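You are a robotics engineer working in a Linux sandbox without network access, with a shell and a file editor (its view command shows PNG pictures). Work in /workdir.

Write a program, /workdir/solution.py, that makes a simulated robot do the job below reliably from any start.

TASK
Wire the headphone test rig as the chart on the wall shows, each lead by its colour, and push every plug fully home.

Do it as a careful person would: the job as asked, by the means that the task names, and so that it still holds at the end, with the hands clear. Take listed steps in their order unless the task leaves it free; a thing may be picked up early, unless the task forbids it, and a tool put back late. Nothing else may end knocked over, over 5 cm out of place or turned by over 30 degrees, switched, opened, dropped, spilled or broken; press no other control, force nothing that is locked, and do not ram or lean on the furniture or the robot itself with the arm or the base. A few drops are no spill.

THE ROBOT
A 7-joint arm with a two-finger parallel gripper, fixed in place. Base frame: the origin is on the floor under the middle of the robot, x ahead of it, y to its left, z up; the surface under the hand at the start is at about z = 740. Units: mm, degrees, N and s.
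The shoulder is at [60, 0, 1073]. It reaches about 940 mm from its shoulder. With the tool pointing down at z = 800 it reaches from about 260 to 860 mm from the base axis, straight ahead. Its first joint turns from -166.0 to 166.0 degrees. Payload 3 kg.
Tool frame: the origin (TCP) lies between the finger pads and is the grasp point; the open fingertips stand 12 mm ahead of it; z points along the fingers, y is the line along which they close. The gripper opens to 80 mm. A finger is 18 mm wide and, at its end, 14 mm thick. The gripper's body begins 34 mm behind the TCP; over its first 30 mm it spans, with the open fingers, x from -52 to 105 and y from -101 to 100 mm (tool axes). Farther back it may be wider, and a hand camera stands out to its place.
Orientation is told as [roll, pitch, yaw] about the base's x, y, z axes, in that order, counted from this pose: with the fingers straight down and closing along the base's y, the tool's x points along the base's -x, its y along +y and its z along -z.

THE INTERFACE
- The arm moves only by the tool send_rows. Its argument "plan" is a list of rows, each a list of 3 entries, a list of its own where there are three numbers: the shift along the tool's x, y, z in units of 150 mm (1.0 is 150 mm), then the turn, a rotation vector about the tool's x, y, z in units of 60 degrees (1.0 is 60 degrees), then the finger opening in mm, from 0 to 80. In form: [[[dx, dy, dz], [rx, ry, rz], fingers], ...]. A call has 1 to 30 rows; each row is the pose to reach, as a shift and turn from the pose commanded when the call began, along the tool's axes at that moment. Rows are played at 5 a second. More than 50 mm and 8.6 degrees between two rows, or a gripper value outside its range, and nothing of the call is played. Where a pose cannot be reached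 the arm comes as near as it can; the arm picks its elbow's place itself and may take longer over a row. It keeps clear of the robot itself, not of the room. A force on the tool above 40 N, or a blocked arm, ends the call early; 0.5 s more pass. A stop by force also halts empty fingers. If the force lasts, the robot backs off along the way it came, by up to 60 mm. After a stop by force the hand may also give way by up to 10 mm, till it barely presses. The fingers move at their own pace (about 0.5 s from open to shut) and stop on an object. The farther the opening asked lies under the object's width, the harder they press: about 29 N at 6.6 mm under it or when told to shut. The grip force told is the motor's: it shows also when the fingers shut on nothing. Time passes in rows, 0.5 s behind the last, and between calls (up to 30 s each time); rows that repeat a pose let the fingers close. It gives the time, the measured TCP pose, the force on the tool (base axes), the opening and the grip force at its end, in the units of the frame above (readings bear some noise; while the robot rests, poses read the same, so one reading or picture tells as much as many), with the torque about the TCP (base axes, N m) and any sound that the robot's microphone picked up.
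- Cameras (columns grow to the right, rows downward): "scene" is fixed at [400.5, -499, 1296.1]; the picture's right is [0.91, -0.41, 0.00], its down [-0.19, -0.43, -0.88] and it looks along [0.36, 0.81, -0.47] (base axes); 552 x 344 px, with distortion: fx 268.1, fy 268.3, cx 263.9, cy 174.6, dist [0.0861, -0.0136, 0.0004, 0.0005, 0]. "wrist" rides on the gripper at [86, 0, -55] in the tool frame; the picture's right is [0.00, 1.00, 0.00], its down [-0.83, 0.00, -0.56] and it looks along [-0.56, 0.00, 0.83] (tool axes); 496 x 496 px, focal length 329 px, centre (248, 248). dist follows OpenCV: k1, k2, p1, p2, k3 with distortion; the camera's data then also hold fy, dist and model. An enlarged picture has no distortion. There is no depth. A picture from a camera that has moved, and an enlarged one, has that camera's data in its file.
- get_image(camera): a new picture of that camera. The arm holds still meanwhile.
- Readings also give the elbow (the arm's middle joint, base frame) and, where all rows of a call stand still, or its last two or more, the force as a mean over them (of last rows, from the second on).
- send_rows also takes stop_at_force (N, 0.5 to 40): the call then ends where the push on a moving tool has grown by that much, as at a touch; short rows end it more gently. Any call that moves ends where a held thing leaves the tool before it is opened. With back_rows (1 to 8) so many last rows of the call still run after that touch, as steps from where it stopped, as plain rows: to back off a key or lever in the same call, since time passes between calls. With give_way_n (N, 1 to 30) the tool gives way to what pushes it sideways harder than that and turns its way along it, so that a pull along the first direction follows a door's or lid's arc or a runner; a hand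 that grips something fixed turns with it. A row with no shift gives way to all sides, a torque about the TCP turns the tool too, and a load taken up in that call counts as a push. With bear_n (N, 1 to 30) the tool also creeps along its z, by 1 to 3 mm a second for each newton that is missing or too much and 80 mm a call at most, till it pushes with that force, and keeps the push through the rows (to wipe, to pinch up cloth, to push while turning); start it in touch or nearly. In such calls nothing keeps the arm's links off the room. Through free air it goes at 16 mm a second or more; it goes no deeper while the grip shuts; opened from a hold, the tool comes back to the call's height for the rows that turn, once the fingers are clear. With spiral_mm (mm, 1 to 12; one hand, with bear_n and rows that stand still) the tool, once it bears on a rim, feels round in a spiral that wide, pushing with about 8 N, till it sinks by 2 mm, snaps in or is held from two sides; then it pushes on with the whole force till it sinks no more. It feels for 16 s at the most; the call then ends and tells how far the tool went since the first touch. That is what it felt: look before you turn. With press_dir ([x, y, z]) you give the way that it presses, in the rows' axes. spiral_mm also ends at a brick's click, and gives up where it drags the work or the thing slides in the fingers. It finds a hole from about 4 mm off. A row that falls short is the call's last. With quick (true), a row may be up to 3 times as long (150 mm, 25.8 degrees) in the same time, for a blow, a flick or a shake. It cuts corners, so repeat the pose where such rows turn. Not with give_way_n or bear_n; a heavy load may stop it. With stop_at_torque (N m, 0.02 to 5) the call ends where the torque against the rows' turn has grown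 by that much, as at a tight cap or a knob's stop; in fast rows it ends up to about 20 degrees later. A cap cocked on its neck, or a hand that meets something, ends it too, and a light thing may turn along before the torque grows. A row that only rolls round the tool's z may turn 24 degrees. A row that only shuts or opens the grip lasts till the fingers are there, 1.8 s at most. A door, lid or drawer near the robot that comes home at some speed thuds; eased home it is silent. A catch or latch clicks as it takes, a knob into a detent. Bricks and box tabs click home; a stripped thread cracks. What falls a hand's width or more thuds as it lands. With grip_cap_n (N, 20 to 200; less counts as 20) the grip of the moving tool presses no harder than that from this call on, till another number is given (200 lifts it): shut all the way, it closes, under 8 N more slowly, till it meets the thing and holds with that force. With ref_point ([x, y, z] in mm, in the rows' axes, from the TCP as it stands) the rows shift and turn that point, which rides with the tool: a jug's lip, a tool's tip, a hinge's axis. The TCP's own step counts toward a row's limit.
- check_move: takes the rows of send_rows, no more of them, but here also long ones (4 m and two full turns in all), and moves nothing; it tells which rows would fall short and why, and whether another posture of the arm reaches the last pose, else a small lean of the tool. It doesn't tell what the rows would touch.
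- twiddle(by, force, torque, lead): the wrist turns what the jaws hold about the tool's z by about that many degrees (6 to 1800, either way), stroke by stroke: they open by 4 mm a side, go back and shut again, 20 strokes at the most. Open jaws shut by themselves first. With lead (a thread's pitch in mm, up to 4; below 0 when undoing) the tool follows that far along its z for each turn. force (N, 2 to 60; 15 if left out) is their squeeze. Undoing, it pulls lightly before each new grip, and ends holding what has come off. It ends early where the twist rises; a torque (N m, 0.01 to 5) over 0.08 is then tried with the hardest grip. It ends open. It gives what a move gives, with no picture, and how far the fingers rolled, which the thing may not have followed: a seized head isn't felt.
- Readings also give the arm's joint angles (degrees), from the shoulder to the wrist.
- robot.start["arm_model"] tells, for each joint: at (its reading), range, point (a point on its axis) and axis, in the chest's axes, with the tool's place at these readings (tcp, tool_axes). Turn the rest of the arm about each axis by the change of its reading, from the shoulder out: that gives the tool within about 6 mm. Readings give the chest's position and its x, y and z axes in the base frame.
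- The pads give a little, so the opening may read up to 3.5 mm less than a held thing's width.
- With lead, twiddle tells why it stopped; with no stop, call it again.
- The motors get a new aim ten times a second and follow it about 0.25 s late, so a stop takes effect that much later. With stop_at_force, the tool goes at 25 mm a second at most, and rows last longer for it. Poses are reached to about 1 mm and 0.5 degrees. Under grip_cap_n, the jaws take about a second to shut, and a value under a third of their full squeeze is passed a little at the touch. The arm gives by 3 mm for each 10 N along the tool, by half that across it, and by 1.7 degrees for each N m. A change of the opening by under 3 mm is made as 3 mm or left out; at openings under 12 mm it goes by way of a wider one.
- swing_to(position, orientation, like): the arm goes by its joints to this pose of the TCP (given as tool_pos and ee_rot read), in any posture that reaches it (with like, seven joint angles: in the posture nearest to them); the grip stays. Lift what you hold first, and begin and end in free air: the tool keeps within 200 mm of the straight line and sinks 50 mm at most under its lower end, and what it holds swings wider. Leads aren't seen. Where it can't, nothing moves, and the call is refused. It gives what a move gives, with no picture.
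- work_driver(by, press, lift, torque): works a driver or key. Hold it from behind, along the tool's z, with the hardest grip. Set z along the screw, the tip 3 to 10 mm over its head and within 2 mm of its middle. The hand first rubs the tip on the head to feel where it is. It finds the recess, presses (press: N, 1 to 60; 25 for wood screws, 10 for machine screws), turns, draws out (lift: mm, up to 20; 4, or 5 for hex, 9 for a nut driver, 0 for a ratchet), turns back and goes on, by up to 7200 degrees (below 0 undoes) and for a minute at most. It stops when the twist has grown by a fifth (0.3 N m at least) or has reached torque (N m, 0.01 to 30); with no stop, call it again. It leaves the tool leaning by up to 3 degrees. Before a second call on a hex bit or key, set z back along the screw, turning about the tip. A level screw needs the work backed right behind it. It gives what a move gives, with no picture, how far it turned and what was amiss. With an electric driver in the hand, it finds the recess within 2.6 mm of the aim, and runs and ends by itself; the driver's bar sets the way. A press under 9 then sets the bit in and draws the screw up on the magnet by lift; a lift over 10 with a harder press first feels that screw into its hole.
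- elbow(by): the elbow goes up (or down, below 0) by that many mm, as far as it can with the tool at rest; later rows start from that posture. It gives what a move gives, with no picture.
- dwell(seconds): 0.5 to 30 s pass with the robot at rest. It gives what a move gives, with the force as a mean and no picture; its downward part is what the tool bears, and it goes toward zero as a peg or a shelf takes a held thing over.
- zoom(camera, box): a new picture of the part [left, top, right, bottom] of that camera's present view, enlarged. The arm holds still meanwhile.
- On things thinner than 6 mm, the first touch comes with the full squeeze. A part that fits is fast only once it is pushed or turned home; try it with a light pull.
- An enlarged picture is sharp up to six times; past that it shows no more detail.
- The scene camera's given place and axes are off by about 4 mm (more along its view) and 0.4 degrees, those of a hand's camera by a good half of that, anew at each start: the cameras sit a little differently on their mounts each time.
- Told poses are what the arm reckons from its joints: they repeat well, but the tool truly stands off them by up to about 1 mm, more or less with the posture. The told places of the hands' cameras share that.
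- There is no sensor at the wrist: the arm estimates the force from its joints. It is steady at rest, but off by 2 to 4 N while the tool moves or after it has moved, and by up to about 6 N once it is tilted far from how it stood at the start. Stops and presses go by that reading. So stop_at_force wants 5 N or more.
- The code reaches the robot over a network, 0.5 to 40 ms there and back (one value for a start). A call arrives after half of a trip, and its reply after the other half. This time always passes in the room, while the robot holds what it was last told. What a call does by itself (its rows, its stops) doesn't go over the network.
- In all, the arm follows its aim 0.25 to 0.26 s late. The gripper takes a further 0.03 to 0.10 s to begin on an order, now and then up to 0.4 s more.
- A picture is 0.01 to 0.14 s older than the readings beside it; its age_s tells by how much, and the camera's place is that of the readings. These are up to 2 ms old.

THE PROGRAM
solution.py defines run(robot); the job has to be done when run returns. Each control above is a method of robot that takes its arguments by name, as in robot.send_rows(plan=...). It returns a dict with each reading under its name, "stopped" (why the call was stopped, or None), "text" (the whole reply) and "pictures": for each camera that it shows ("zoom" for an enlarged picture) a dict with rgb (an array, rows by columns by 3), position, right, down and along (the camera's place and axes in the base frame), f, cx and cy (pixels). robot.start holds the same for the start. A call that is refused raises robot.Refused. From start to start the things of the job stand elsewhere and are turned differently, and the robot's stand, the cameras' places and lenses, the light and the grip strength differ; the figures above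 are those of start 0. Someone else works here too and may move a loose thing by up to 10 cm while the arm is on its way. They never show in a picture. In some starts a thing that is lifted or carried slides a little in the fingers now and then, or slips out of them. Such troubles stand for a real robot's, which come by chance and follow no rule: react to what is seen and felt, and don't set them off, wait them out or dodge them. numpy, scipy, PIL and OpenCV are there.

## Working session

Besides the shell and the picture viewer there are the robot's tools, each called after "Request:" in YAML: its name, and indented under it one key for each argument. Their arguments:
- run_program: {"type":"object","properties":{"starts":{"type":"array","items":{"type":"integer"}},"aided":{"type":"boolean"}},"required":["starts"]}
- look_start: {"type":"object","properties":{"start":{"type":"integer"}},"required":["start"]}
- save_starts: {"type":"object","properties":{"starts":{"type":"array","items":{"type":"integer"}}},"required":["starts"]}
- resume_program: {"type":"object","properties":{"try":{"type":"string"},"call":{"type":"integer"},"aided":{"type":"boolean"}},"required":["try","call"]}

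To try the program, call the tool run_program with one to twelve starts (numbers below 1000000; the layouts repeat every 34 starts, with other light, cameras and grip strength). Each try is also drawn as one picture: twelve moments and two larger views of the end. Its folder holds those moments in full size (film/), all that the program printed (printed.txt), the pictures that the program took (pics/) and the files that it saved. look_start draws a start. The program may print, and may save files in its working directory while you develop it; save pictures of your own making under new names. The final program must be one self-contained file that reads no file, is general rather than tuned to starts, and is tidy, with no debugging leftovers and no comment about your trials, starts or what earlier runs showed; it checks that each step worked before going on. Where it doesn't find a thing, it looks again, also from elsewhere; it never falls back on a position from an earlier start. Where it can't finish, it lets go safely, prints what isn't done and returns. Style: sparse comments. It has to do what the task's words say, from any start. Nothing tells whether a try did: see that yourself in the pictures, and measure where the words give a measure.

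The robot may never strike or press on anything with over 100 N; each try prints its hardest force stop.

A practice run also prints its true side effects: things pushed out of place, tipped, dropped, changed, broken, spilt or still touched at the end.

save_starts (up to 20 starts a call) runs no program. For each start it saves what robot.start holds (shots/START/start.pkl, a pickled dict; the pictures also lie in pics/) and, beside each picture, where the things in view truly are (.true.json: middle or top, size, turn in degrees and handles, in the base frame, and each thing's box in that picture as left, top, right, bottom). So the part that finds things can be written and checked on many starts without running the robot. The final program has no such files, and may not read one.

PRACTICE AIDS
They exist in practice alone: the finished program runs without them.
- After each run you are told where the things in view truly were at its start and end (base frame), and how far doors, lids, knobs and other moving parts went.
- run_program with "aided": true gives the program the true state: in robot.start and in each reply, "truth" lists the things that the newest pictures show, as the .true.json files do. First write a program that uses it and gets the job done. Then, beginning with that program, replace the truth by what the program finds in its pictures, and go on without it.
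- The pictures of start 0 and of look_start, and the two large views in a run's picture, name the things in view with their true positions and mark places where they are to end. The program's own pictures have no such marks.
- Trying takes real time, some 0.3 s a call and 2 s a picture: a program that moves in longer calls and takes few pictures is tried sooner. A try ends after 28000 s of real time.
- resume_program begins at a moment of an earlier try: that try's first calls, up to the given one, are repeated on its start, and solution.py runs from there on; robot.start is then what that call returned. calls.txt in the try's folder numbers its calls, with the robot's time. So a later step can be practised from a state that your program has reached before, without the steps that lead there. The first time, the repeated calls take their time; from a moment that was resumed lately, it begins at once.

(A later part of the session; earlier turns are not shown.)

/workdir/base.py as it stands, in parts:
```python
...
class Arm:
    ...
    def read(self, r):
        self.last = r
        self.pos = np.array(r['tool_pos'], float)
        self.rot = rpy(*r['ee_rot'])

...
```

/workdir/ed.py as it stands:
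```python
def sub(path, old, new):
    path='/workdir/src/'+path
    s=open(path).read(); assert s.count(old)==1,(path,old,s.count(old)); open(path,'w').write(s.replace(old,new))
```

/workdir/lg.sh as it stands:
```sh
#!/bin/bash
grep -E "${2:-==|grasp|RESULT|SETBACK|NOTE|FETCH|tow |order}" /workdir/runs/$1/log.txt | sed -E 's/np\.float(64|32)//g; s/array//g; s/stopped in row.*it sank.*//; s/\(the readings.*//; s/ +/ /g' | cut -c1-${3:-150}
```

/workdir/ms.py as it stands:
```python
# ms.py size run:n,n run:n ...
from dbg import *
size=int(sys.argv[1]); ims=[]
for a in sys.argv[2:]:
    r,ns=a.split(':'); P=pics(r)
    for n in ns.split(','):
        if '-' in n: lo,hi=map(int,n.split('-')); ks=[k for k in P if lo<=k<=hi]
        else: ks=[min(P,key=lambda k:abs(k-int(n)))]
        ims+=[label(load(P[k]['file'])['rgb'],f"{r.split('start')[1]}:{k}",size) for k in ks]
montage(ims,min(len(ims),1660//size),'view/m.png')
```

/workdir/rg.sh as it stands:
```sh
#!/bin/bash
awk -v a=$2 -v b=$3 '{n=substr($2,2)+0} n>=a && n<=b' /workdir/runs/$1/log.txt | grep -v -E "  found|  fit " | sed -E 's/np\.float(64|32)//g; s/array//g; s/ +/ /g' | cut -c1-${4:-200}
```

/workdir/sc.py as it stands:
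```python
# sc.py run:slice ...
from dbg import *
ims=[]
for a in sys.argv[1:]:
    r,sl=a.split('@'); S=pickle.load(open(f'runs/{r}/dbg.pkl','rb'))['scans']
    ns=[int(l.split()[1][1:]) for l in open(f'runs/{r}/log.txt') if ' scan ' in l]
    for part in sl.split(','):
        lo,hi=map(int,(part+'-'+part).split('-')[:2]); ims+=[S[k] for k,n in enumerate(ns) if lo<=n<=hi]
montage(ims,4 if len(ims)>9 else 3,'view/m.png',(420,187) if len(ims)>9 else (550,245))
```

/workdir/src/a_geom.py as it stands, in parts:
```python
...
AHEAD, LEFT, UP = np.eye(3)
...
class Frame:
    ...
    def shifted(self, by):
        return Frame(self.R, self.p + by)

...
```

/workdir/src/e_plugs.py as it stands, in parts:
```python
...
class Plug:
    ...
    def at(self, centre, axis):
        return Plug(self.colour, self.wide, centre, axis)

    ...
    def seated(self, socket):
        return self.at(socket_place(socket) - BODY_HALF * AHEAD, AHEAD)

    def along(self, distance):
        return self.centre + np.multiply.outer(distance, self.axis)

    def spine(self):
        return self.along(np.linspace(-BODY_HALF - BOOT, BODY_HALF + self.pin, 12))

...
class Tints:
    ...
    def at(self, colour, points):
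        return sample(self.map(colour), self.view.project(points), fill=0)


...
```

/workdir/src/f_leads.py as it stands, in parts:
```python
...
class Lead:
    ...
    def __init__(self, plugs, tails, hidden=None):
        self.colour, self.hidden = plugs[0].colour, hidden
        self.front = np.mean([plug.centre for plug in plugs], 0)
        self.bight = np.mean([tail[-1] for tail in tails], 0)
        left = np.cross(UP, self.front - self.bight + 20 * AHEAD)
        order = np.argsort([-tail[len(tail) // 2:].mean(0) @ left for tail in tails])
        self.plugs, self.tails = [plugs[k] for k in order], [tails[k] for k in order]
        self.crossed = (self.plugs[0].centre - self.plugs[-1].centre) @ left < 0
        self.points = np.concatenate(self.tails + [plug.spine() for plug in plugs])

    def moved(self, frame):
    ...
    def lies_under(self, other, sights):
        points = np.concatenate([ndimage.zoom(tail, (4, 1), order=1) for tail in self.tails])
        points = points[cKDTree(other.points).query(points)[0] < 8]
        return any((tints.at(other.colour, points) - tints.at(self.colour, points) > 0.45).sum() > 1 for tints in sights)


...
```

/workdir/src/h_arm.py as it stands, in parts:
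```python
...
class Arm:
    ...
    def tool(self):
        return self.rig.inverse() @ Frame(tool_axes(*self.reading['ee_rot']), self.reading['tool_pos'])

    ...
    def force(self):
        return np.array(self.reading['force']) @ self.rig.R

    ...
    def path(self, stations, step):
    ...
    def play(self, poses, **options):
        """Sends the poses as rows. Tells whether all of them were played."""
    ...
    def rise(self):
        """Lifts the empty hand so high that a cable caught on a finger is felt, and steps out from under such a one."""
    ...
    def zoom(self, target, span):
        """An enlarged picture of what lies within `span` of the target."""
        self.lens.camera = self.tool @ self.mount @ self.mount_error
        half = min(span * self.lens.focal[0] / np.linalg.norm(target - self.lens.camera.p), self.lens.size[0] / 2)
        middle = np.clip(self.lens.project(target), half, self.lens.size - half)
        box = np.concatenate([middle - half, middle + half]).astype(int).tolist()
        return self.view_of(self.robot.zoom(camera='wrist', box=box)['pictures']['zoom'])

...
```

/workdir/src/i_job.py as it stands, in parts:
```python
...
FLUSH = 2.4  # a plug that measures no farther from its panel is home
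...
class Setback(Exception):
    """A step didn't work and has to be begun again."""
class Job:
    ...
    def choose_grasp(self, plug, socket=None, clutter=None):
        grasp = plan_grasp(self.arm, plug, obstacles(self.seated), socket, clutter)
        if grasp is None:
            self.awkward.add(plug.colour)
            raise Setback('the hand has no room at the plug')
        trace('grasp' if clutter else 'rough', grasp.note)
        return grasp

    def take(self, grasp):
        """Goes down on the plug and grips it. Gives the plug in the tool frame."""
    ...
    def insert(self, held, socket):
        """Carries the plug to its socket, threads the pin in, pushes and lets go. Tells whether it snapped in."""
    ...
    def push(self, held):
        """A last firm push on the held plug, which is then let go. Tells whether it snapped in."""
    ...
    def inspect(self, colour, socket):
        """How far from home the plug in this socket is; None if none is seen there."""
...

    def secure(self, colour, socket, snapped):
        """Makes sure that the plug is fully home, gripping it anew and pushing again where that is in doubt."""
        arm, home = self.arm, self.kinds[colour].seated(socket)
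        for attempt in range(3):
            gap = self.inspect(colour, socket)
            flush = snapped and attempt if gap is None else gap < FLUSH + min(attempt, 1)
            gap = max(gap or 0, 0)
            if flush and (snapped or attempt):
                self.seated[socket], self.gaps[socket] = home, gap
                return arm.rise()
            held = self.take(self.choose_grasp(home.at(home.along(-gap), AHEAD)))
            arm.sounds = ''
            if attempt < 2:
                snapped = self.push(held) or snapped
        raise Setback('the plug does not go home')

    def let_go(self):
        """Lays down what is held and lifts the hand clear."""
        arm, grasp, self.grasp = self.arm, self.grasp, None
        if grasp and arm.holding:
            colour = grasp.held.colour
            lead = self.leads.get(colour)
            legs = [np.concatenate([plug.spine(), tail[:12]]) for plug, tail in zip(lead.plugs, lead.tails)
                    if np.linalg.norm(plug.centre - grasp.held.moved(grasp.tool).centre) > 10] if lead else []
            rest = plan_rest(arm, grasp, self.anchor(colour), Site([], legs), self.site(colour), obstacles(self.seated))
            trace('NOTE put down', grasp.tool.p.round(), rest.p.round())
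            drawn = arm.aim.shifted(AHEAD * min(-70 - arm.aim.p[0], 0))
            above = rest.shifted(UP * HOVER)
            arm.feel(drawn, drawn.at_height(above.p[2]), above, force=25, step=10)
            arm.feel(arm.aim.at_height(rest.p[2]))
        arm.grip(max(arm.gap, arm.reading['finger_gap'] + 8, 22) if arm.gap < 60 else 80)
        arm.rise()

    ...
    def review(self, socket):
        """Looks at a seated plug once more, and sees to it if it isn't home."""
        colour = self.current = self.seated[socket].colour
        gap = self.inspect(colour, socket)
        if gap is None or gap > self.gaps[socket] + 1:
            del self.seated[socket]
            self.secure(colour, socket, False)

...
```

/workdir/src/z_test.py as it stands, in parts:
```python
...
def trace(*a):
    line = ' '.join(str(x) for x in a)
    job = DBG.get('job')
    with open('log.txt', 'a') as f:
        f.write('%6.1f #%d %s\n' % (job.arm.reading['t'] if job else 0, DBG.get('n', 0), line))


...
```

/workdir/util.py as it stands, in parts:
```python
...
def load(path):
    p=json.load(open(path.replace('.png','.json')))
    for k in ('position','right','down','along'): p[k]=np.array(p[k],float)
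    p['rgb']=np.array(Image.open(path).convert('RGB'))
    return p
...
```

View /workdir/view/m.png

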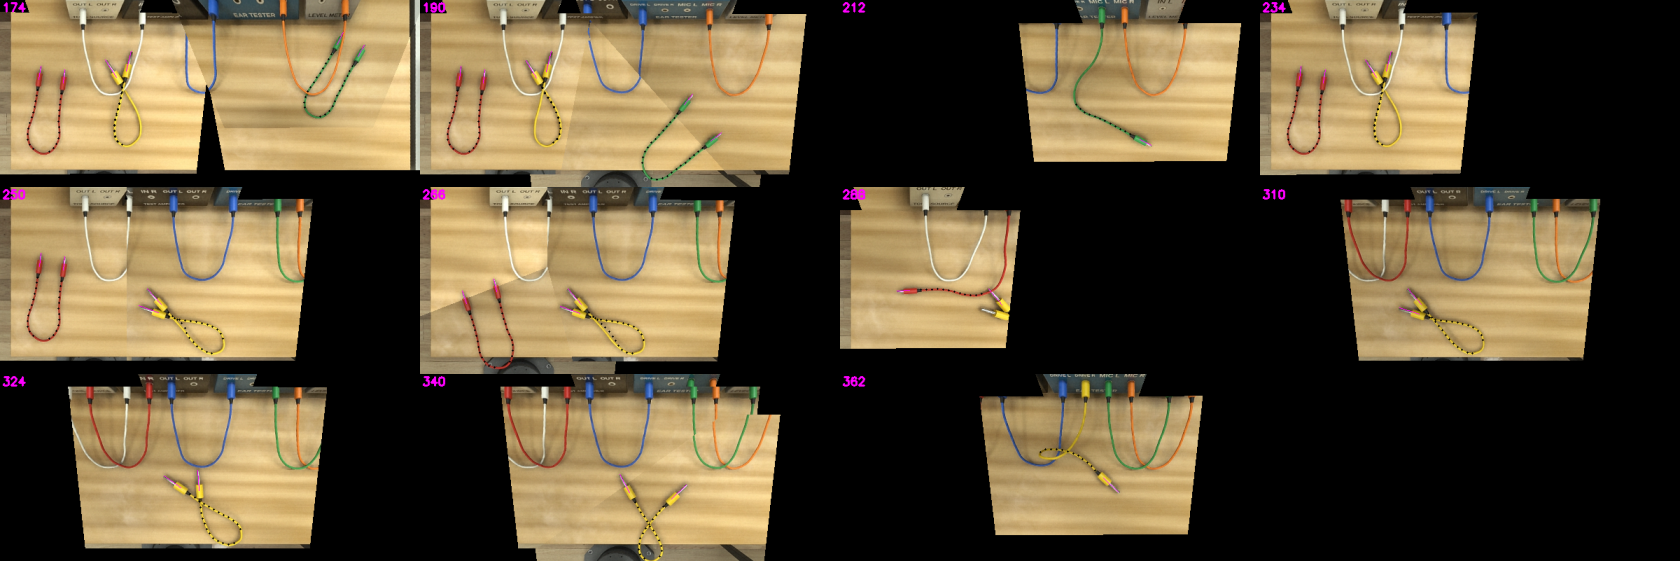

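```bash
cd /workdir && ./rg.sh 022_start110 362 394 190;  ./lg.sh 022_start110 "==|SETBACK|NOTE|FETCH|order" 160 | head -12; python3 ms.py 275 022_start110:362,373,382,393,406,408; cp view/m.png view/m1.png; python3 sc.py 022_start110@0-130; python3 - <<'E'
from PIL import Image
a,b=Image.open('/workdir/view/m1.png'),Image.open('/workdir/view/m.png'); e=Image.open('/workdir/runs/022_start110/film.png').crop((760,600,1160,1000))
c=Image.new('RGB',(max(a.width,b.width),a.height+b.height+400)); c.paste(a,(0,0)); c.paste(b,(0,a.height)); c.paste(e,(0,a.height+b.height)); c.save('/workdir/view/m.png')
E
```

```text
 673.1 #362 scan 1 hidden [] missing set()
 673.1 #362 order [('yellow', 1)] 2.0 under []
 673.1 #362 == yellow 5 [(([-182., -114.]), -133)] [0] 0.7
 673.1 #362 overhead [-182.4 -114.4 747. ] yaw -133 tilt 0.0 | err [-0.9 -1.1 -1. ] yaw -0.2 | true z 748.0 tilt -0
 673.1 #362 rough ((0.7), [4, 12, -14, 0, 5], 0)
 678.9 #366 stereo [-181. -117.2 747.2] yaw -132 tilt -1.3 | err [ 0.5 -3.9 -0.8] yaw 0.5 | true z 748.0 tilt -0
 678.9 #366 grasp ((1.4), [4, 12, -14, 0, 5], (0.7))
 682.7 #369 down [ 0.1 -0.2 -0.1] [2.3 1.1 1.8]
 683.8 #370 gripped 13.6 [ 0.1 -0.1 -0.2] [2.4 0.7 0.2]
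 692.3 #372 carried 13.6 [ 2.2 -2.2 0.1] [36.8, 34.4, 1.7, 120.8, 4.6, 11.1, -11.2]
 692.3 #373 carried [-62.6 48.1 785.3] yaw -0 tilt 0.1 | err [-19.8 -0.7 -0.7] yaw -178.2 | true z 786.0 tilt -0
 692.3 #373 carried fit [-65.2 47.6 786.2] yaw -1 tilt -0.9 | err [-22.4 -1.2 0.2] yaw -179.0 | true z 786.0 tilt -0
 692.3 #373 ends 0.8888889
 700.0 #375 spiral [-4.4 -0.1 0.1] [-2.3 -2.1 2.6] stopped in row 5: it sank and bears again, or is held from two sides; the commanded pose is now the measured one
 705.3 #376 wiggle [0.8 0. 0.3] [-19.9 -1.3 7. ] 
 706.4 #377 push [ -3.4 34.9 785.2] [-23.9 -0.6 8. ] 
 711.6 #382 seated [-16.7 35. 785. ] yaw 0 tilt 0.0 | err [-20.6 -2.2 0. ] yaw 175.9 | true z 785.0 tilt -0
 711.6 #382 RESULT yellow 5 2.7 0.98 
 711.6 #382 rough ((1.0), [4, 0, -14, 0, 3], 0)
 715.0 #385 down [ 0.2 0.3 -0.5] [ 3.1 -1.8 -0.7]
 716.1 #386 gripped 13.6 [ 0.2 0.2 -0.5] [ 2.5 -2.3 -0.7]
 721.5 #387 wiggle [ 1.4 0.3 -0.8] [-19.9 -2.6 6.3] 
 722.6 #388 push [ -1.6 35.3 784.5] [-24.3 -1.8 7.3] 
 727.7 #393 seated [-17.3 35. 785. ] yaw 0 tilt 0.0 | err [-21.3 -1.7 0. ] yaw 178.9 | true z 785.0 tilt -0
 727.7 #393 RESULT yellow 5 3.3 0.98 
 25.0 #15 order [('yellow', 1), ('white', 1), ('red', 1), ('blue', 1), ('green', 1), ('orange', 1)] 3.9 under [('white', 'yellow'), ('orange', 'blue')]
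 25.0 #15 == yellow 7 [(([-151., 66.]), 2), (([-142., 117.]), 75)] [-1] 3.3
 30.8 #19 NOTE high ((6.2), [4, 0, -2, 0, 3], (5.2))
 36.2 #23 NOTE slide back True
 41.3 #24 SETBACK yellow the plug sits at the very tips of the fingers
 41.3 #24 NOTE put down [-153. 66. 757.] [-153. 51. 756.]
 65.8 #34 order [('white', 1), ('blue', 1), ('yellow', 1), ('red', 1), ('green', 1), ('orange', 1)] 2.7 under [('orange', 'blue')]
 65.8 #34 == white 0 [(([-58., 80.]), 3), (([-54., 51.]), -56)] [0] 5.4
 101.9 #56 order [('white', 1)] 0.0 under []
 101.9 #56 == white 2 [(([-57., 43.]), -56)] [0] 2.7
 141.0 #80 order [('blue', 1), ('yellow', 0), ('red', 0), ('green', 1), ('orange', 1)] 3.3 under [('orange', 'blue')]
 141.0 #80 == blue 4 [(([-94., -28.]), 10), (([-94., -80.]), -56)] [0, -1] 2.0
```

View /workdir/view/m.png

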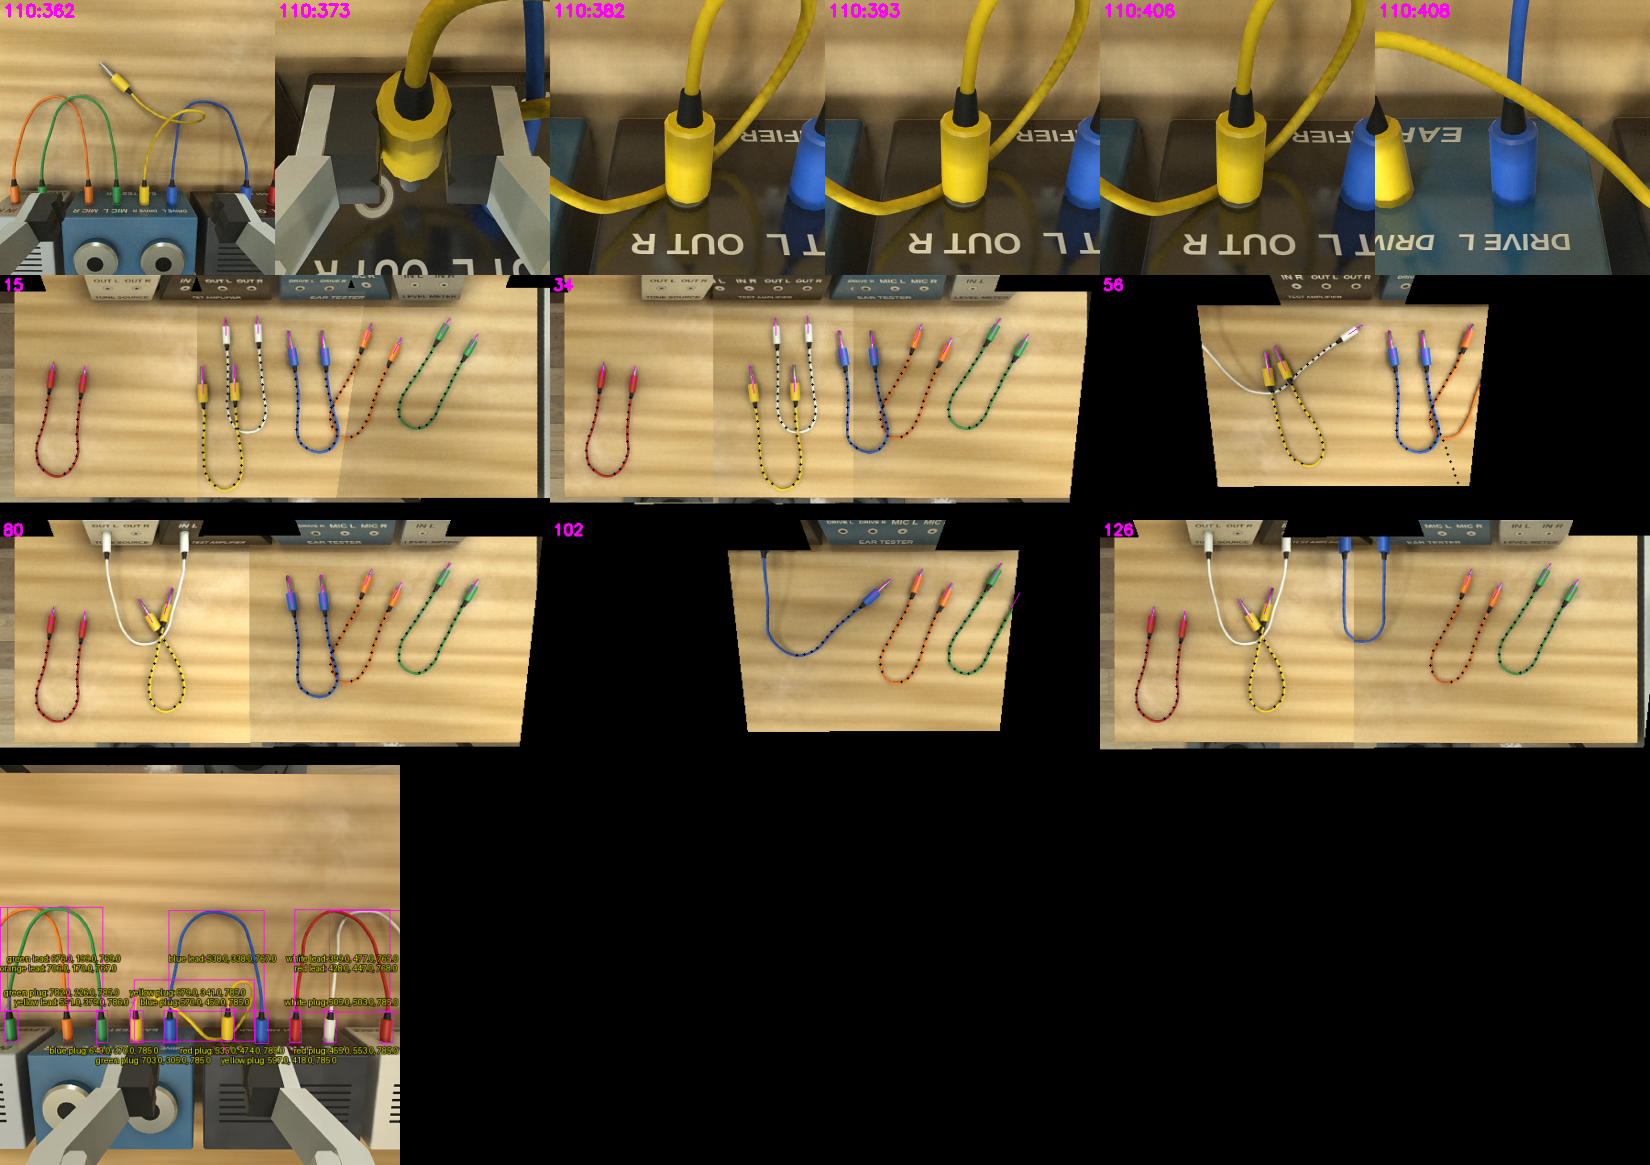

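```bash
cd /workdir && cat > /tmp/e.py <<'E'
import sys; sys.path.insert(0,'/workdir')
from ed import sub
sub('f_leads.py', """        points = np.concatenate([ndimage.zoom(tail, (4, 1), order=1) for tail in self.tails])
        points = points[cKDTree(other.points).query(points)[0] < 8]
""", """        points = self.cable[cKDTree(other.points).query(self.cable)[0] < 8]
""")
sub('f_leads.py', """        self.points = np.concatenate(self.tails + [plug.spine() for plug in plugs])
""", """        self.points = np.concatenate(self.tails + [plug.spine() for plug in plugs] + [[self.bight]])

    @functools.cached_property
    def cable(self):
        \"\"\"Close points along the tails, and across what little is left between their ends.\"\"\"
        first, last = self.tails[0][-1], self.tails[-1][-1]
        bridge = np.linspace(first, last, 25 if np.linalg.norm(first - last) < 30 else 0)
        return np.concatenate([ndimage.zoom(tail, (4, 1), order=1) for tail in self.tails] + [bridge])
""")
s=open('/workdir/src/i_job.py').read()
a=s.index('    def secure(self'); b=s.index('    def let_go(self')
new='''    def secure(self, colour, socket, snapped):
        """Makes sure that the plug has snapped in and sits flush; else it is drawn back a little and pushed anew."""
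        arm, home = self.arm, self.kinds[colour].seated(socket)
        for attempt in range(3):
            gap = self.inspect(colour, socket)
            flush = attempt > 0 if gap is None else gap < FLUSH + attempt
            gap = gap or 0
            if snapped and flush:
                self.seated[socket], self.gaps[socket] = home, gap
                return arm.rise()
            held = self.take(self.choose_grasp(home.at(home.along(-gap), AHEAD)))
            if attempt < 2:
                for _ in range(2):
                    back = max(arm.tool(held.tip)[0] - 0.55 * held.pin, 0)
                    arm.play(arm.path([arm.aim.shifted(-back * AHEAD)], 2.5))
                    trace('drawn', round(back, 1), arm.force.round(1), arm.sounds)
                arm.sounds = ''
                snapped = self.push(held)
        self.awkward.add(colour)
        raise Setback('the plug does not go home')

'''
open('/workdir/src/i_job.py','w').write(s[:a]+new+s[b:])
sub('i_job.py', "gap > self.gaps[socket] + 1:", "gap > max(self.gaps[socket], np.median(list(self.gaps.values()))) + 1:")
E
python3 /tmp/e.py; for s in 106 115 116 122; do echo "-- $s"; ./lg.sh 022_start$s "==|SETBACK|NOTE|FETCH" 110 | grep -v -E "snap|slide back|unwind" | cut -c8- ; done
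```

```text
-- 106
17 == white 0 [(([-91., 191.]), -20), (([-108., 143.]), -55)] [0, -1] 1.5
39 == white 2 [(([-102., 142.]), -50)] [0] 0.9
#67 == orange 11 [(([-153., -211.]), -21), (([-130., -163.]), 59)] [-1, 0] 0.0
#89 == orange 9 [(([-109., -154.]), 53)] [0] 0.3
#117 FETCH red [-314. 226.] [-348. 196.] -19 -14
#135 == red 3 [(([-214., 230.]), 15), (([-203., 270.]), 95)] [-1] 0.3
#157 == red 1 [(([-219., 285.]), 106)] [0] 0.0
#181 FETCH blue [-209. -4.] [-268. -17.] 38 51
#187 NOTE airborne
#197 FETCH green [-286. -337.] [-335. -211.] 51 13
#213 == green 8 [(([-196., -262.]), -25), (([-185., -287.]), -88)] [0] 0.6
#235 == green 10 [(([-212., -296.]), -104)] [0] 0.1
#257 FETCH blue [-269. -12.] [-293. 181.] 44 -13
#263 NOTE airborne
#271 == yellow 7 [(([-90., 29.]), 28), (([-113., 74.]), 61)] [-1, 0] 5.3
#280 NOTE [] stopped in row 5: the held thing left the tool; the commanded pose is now the measured one
#280 SETBACK yellow the lead is caught or has slipped
#284 FETCH yellow [-230. -37.] [-319. -159.] -29 -17
#298 == yellow 7 [(([-188., -78.]), 41), (([-160., -27.]), 57)] [-1, 0] 2.0
#320 == yellow 5 [(([-231., -11.]), 104)] [0] 2.5
#342 == blue 6 [(([-265., 43.]), -57), (([-193., 56.]), 92)] [-1] 4.0
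#364 == blue 4 [(([-101., 42.]), 43)] [] 9.6
#368 SETBACK blue other leads are in the way of the fingers
#376 SETBACK blue the second plug cannot be got at
#376 NOTE put down [-19. -35. 791.] [-234. -65. 758.]
#377 NOTE ['heard: pop'] None
#386 FETCH blue [-299. 49.] [-342. 37.] -5 8
#400 == blue 4 [(([-207., 28.]), -3), (([-214., -61.]), -101)] [0] 0.7
#410 NOTE [] stopped in row 7: the held thing left the tool; the commanded pose is now the measured one
#410 SETBACK blue stopped in row 7: the held thing left the tool; the commanded pose is now the measure
#414 FETCH blue [-268. 93.] [-313. 90.] 14 26
#426 == blue 4 [(([-162., 58.]), -13), (([-218., -46.]), -104)] [0, -1] 0.9
#448 == blue 6 [(([-230., -47.]), -99)] [0] 0.0
-- 115
15 == white 0 [(([-145., 199.]), -2), (([-136., 154.]), -63)] [0, -1] 0.0
37 == white 2 [(([-128., 144.]), -63)] [0] 0.0
#63 == orange 11 [(([ -74., -216.]), 26), (([ -97., -170.]), 45)] [-1, 0] 2.7
#85 == orange 9 [(([ -93., -167.]), 43)] [0] 1.0
#111 == yellow 7 [(([-164., 54.]), -34), (([-129., 96.]), 69)] [-1, 0] 0.5
#133 == yellow 5 [(([-115., 85.]), 58)] [0] 0.0
#159 == red 1 [(([-114., 359.]), -6), (([-120., 308.]), 45)] [0] 5.8
#181 == red 3 [(([-63., 284.]), 70)] [] 11.4
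#181 SETBACK red the hand has no room at the plug
#189 SETBACK red the second plug cannot be got at
#189 NOTE put down [-19. 231. 791.] [-234. 231. 757.]
#190 NOTE ['heard: pop'] None
#199 FETCH blue [-209. -5.] [-329. 149.] 41 19
#215 == blue 6 [(([-254., 22.]), -40), (([-185., 78.]), 87)] [-1] 2.0
#239 == blue 4 [(([-175., 89.]), 79)] [0] 0.0
#263 FETCH green [-197. -348.] [-327. -203.] 36 7
#279 == green 8 [(([-191., -252.]), -22), (([-187., -286.]), -89)] [0] 1.0
#301 == green 10 [(([-212., -296.]), -104)] [0] 0.1
#323 FETCH red [-265. 142.] [-322. 93.] -2 -6
#337 == red 3 [(([-204., 188.]), 39), (([-238., 220.]), 118)] [-1] 0.6
#359 == red 1 [(([-263., 239.]), 120)] [0] 3.0
-- 116
17 == green 8 [(([-200., -240.]), -7), (([-182., -290.]), -87)] [0] 5.0
39 == green 10 [(([-210., -302.]), -98)] [0] 2.5
#63 == white 0 [(([-77., 225.]), -14), (([-89., 175.]), -41)] [0, -1] 3.0
#85 == white 2 [(([-84., 171.]), -39)] [0] 1.4
#111 == blue 6 [(([-166., -89.]), -31), (([-100., -44.]), -5)] [-1] 5.7
#133 FETCH blue [-97. -4.] [-176. 40.] -44 -30
#145 == blue 4 [(([-91., 12.]), 5)] [0] 2.1
#152 SETBACK blue the fingers do not get down beside the plug
#156 FETCH blue [-131. 8.] [-175. 20.] 5 -9
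#168 == blue 4 [(([-115., 23.]), 27)] [0] 2.5
#174 NOTE [] stopped in row 4: the force on the tool changed by as much as was asked; the commanded pos
#174 SETBACK blue the fingers do not get down beside the plug
#182 SETBACK blue the second plug cannot be got at
#182 NOTE put down [-19. -35. 791.] [-204. -80. 758.]
#183 NOTE ['heard: pop'] None
#194 == yellow 7 [(([-140., 53.]), -16), (([-122., 96.]), 66)] [-1, 0] 0.5
#216 == yellow 5 [(([-114., 86.]), 44)] [0] 0.1
#242 FETCH orange [-227. -279.] [-313. -363.] -31 -21
#258 == orange 9 [(([-222., -242.]), 32), (([-153., -305.]), -74)] [0] 0.1
#282 == orange 11 [(([-145., -310.]), -71)] [0] 0.0
#306 FETCH red [-224. 273.] [-342. 158.] -35 -22
#320 == red 3 [(([-208., 223.]), 31), (([-214., 257.]), 101)] [-1] 0.4
#342 == red 1 [(([-244., 273.]), 118)] [0] 0.5
#364 FETCH blue [-250. 50.] [-307. 98.] 4 9
#378 == blue 4 [(([-226., 45.]), -36), (([-206., -35.]), -99)] [0, -1] 0.5
#400 == blue 6 [(([-214., -45.]), -97)] [0] 0.1
-- 122
15 == blue 4 [(([-141., -42.]), 9), (([-128., -93.]), -68)] [0, -1] 0.0
37 == blue 6 [(([-121., -85.]), -63)] [0] 0.0
#61 == orange 9 [(([-106., -222.]), 20), (([ -88., -270.]), -44)] [0, -1] 1.6
#83 == orange 11 [(([ -74., -269.]), -36)] [0] 1.9
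#107 == red 3 [(([-69., 275.]), -5), (([-63., 327.]), 56)] [-1] 4.5
#129 == red 1 [(([-69., 287.]), 49)] [0] 2.1
#153 FETCH green [-270. -348.] [-330. -211.] 47 6
#169 == green 8 [(([-195., -268.]), -25), (([-185., -287.]), -88)] [0] 0.5
#191 == green 10 [(([-212., -296.]), -104)] [0] 0.1
#213 FETCH yellow [-232. 93.] [-335. -73.] -41 9
#227 FETCH yellow [-316. -73.] [-326. -101.] 21 28
#233 NOTE airborne
#245 == yellow 7 [(([-230., -36.]), 38), (([-210., 14.]), 104)] [-1, 0] 1.7
#267 == yellow 5 [(([-229., 37.]), 79)] [0] 2.4
#271 NOTE high ((8.6), [0, 0, -2, 0, 3], (7.1))
#271 SETBACK yellow other leads are in the way of the fingers
#275 FETCH yellow [-237. -18.] [-132. -75.] -87 -26
#287 == yellow 5 [(([-166., -30.]), 121)] [0] 7.3
#293 NOTE [] stopped in row 5: the force on the tool changed by as much as was asked; the commanded pos
#293 SETBACK yellow the fingers do not get down beside the plug
#297 FETCH yellow [-155. -65.] [-223. -199.] -67 -116
#301 NOTE [] stopped in row 4: the force on the tool changed by as much as was asked; the commanded pos
#302 SETBACK yellow the fingers did not close on the cable alone
#306 == yellow 5 [(([-172., -28.]), 109)] [0] 3.6
#328 FETCH white [-168. -121.] [-148. -143.] -59 -56
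#342 FETCH white [-163. -121.] [-275. -195.] -52 -126
#356 FETCH white [-221. -223.] [-199. -295.] -5 7
#368 == white 0 [(([-236., -212.]), 83), (([-105., 61.]), -66)] [] 11.5
#391 == white 2 [(([-116., 275.]), 109)] [0] 9.0
```

```bash
cd /workdir && python3 sc.py 022_start116@111-170 022_start106@181,257,271,342,364 022_start122@15,213-391
```

```text
(no output)
```

View /workdir/view/m.png

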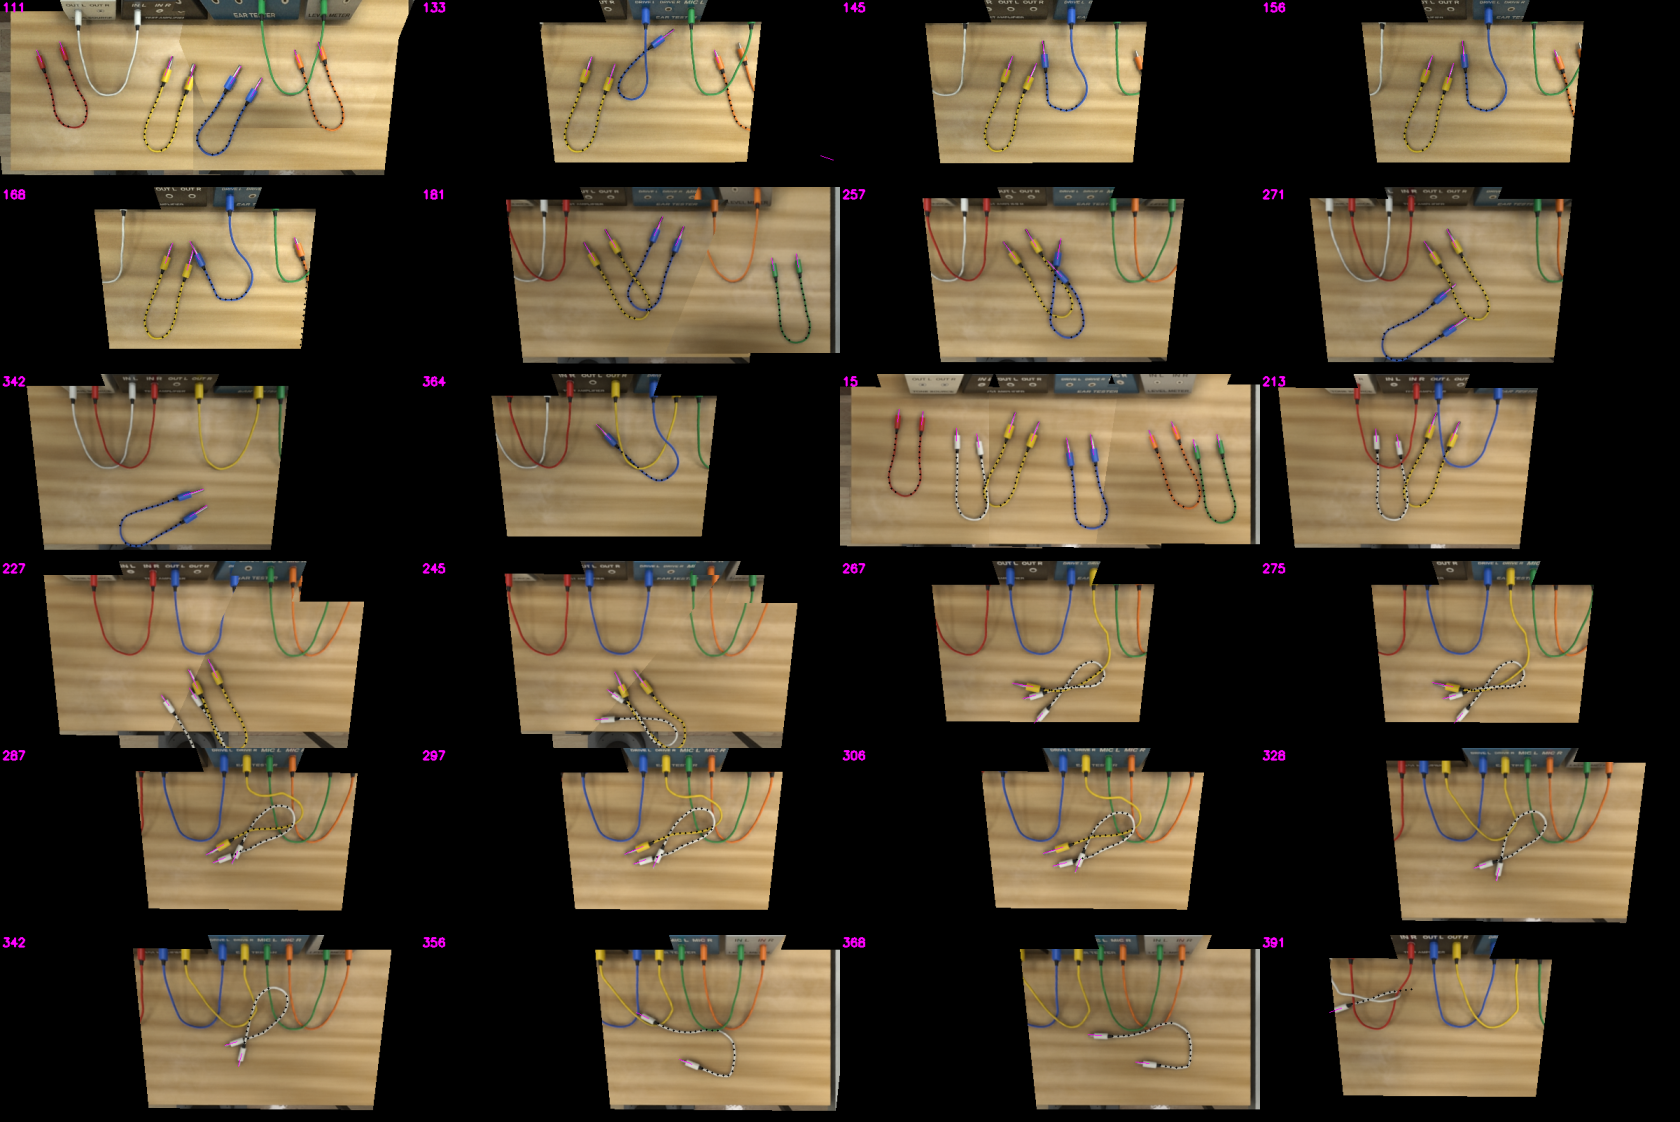

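```bash
cd /workdir && ./rg.sh 022_start116 145 152 170; ./rg.sh 022_start116 168 174 170; ./rg.sh 022_start106 271 280 170;  ./rg.sh 022_start106 400 410 170; grep -B6 "left the tool" runs/022_start120/log.txt | grep -v "  fit" | cut -c1-150; python3 - <<'E'
import pickle,numpy as np
r='022_start116'
J=np.array(pickle.load(open(f'runs/{r}/dbg.pkl','rb'))['joints'])
calls=[l.split() for l in open(f'runs/{r}/calls.txt') if 'send_rows' in l]
for k,c in enumerate(calls):
    if c[0] in('150','151','152','173','174'): print(c[0],J[k])
print(pickle.load(open(f'runs/{r}/dbg.pkl','rb'))['start']['arm_model']['range'])
E
python3 ms.py 410 022_start116:149,172 022_start106:275,404
```

```text
 243.1 #145 scan 1 hidden [] missing set()
 243.1 #145 order [('blue', 1)] 0.0 under []
 243.1 #145 == blue 4 [(([-91., 12.]), 5)] [0] 2.1
 243.1 #145 overhead [-91.1 12. 747. ] yaw 5 tilt -0.0 | err [-1.1 -0.1 -1. ] yaw -0.1 | true z 748.0 tilt -0
 243.1 #145 rough ((0.0), [4, 0, -8, 0, 5], 0)
 246.9 #149 stereo [-89.6 11.5 747.2] yaw 5 tilt 0.2 | err [ 0.5 -0.6 -0.8] yaw 0.2 | true z 748.0 tilt -0
 246.9 #149 grasp ((0.3), [4, 0, -8, 0, 5], (0.3))
 250.8 #152 down [0.9 0.2 5.9] [-3.3 0.7 17.5]
 250.8 #152 SETBACK blue the fingers do not get down beside the plug
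 284.9 #168 scan 1 hidden [] missing set()
 284.9 #168 order [('blue', 1)] 1.0 under []
 284.9 #168 == blue 4 [(([-115., 23.]), 27)] [0] 2.5
 284.9 #168 overhead [-115.5 22.7 747. ] yaw 27 tilt 0.0 | err [-0.3 0.6 -1. ] yaw 0.7 | true z 748.0 tilt -0
 284.9 #168 rough ((0.0), [4, 0, -8, 0, 5], 0)
 289.1 #172 stereo [-115. 22.1 748. ] yaw 26 tilt -0.4 | err [0.2 0.1 0. ] yaw 0.0 | true z 748.0 tilt -0
 289.1 #172 grasp ((1.7), [4, 0, -8, 0, 5], (1.7))
 290.8 #174 NOTE [] stopped in row 4: the force on the tool changed by as much as was asked; the commanded pose now lies on the row's line, as far along as the tool got
 292.1 #174 down [ 0. 0.4 12.5] [-0.4 -1.1 1.7]
 292.1 #174 SETBACK blue the fingers do not get down beside the plug
 496.8 #271 scan 1 hidden [] missing set()
 496.8 #271 order [('yellow', 1), ('blue', 1)] 0.0 under []
 496.8 #271 == yellow 7 [(([-90., 29.]), 28), (([-113., 74.]), 61)] [-1, 0] 5.3
 496.8 #271 overhead [-89.5 28.5 747. ] yaw 28 tilt -0.0 | err [-2.1 0.1 -1. ] yaw -0.6 | true z 748.0 tilt -0
 496.8 #271 rough ((0.4), [4, 0, -14, 0, 5], 0)
 500.9 #275 stereo [-87.3 28.2 747.6] yaw 28 tilt -1.3 | err [ 0.1 -0.2 -0.4] yaw -1.0 | true z 748.0 tilt -0
 500.9 #275 grasp ((0.4), [4, 0, -14, 0, 5], (0.0))
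 504.9 #278 down [ 0.4 -0.2 0.5] [-0.1 0.8 2.3]
 506.0 #279 gripped 13.7 [ 0.3 -0.2 0.6] [-0.5 1.1 1.7]
 506.0 #280 NOTE [] stopped in row 5: the held thing left the tool; the commanded pose is now the measured one
 507.8 #280 SETBACK yellow the lead is caught or has slipped
 731.7 #400 scan 2 hidden [] missing set()
 731.7 #400 order [('blue', 1)] 4.0 under []
 731.7 #400 == blue 4 [(([-207., 28.]), -3), (([-214., -61.]), -101)] [0] 0.7
 731.7 #400 overhead [-206.6 28. 747. ] yaw -3 tilt -0.0 | err [ 0.2 0.7 -1. ] yaw -0.7 | true z 748.0 tilt -0
 731.7 #400 rough ((0.0), [4, 0, -8, 0, 5], 0)
 735.3 #404 stereo [-207.4 28.1 748. ] yaw -2 tilt -0.8 | err [-0.7 0.8 -0. ] yaw 0.2 | true z 748.0 tilt -0
 735.3 #404 grasp ((0.0), [4, 0, -8, 0, 5], (0.0))
 738.9 #407 down [-0.3 -0.3 0.1] [-0.8 2. 2.4]
 740.0 #408 gripped 13.7 [-0.3 -0.3 0.1] [-0.8 1.8 2.2]
 743.5 #410 NOTE [] stopped in row 7: the held thing left the tool; the commanded pose is now the measured one
 745.3 #410 SETBACK blue stopped in row 7: the held thing left the tool; the commanded pose is now the measured one
  72.3 #38 stereo [ -84.1 -254.9  747. ] yaw 15 tilt -0.5 | err [-0.4 -0.9  1. ] yaw 0.1 | true z 746.0 tilt -0
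  72.3 #38 grasp (np.float64(0.4), [4, 0, -14, 0, 5], np.float64(0.0))
  76.3 #41 down [0.5 0.5 0.6] [ 1.2 -1.2  2.8]
  77.4 #42 gripped 10.6 [0.5 0.5 0.5] [ 1.1 -0.8  2.9]
  77.4 #43 NOTE [] stopped in row 7: the held thing left the tool; the commanded pose is now the measured one
150 [ 26.3  26.2   8.3 141.3 -15.3   5.3  -1.2]
151 [ 26.9  28.4   7.6 140.4 -15.7   4.   -1. ]
152 [ 26.1  28.5   8.3 140.3 -15.6   4.   -1.4]
173 [ 21.7  24.4  13.3 145.7 -10.1   4.  -27.5]
174 [ 22.2  25.5  12.7 145.3 -10.4   3.4 -27.4]
[[-164.0, 164.0], [-99.0, 99.0], [-164.0, 164.0], [6.0, 174.0], [-164.0, 164.0], [-33.0, 179.0], [-209.0, 119.0]]
```

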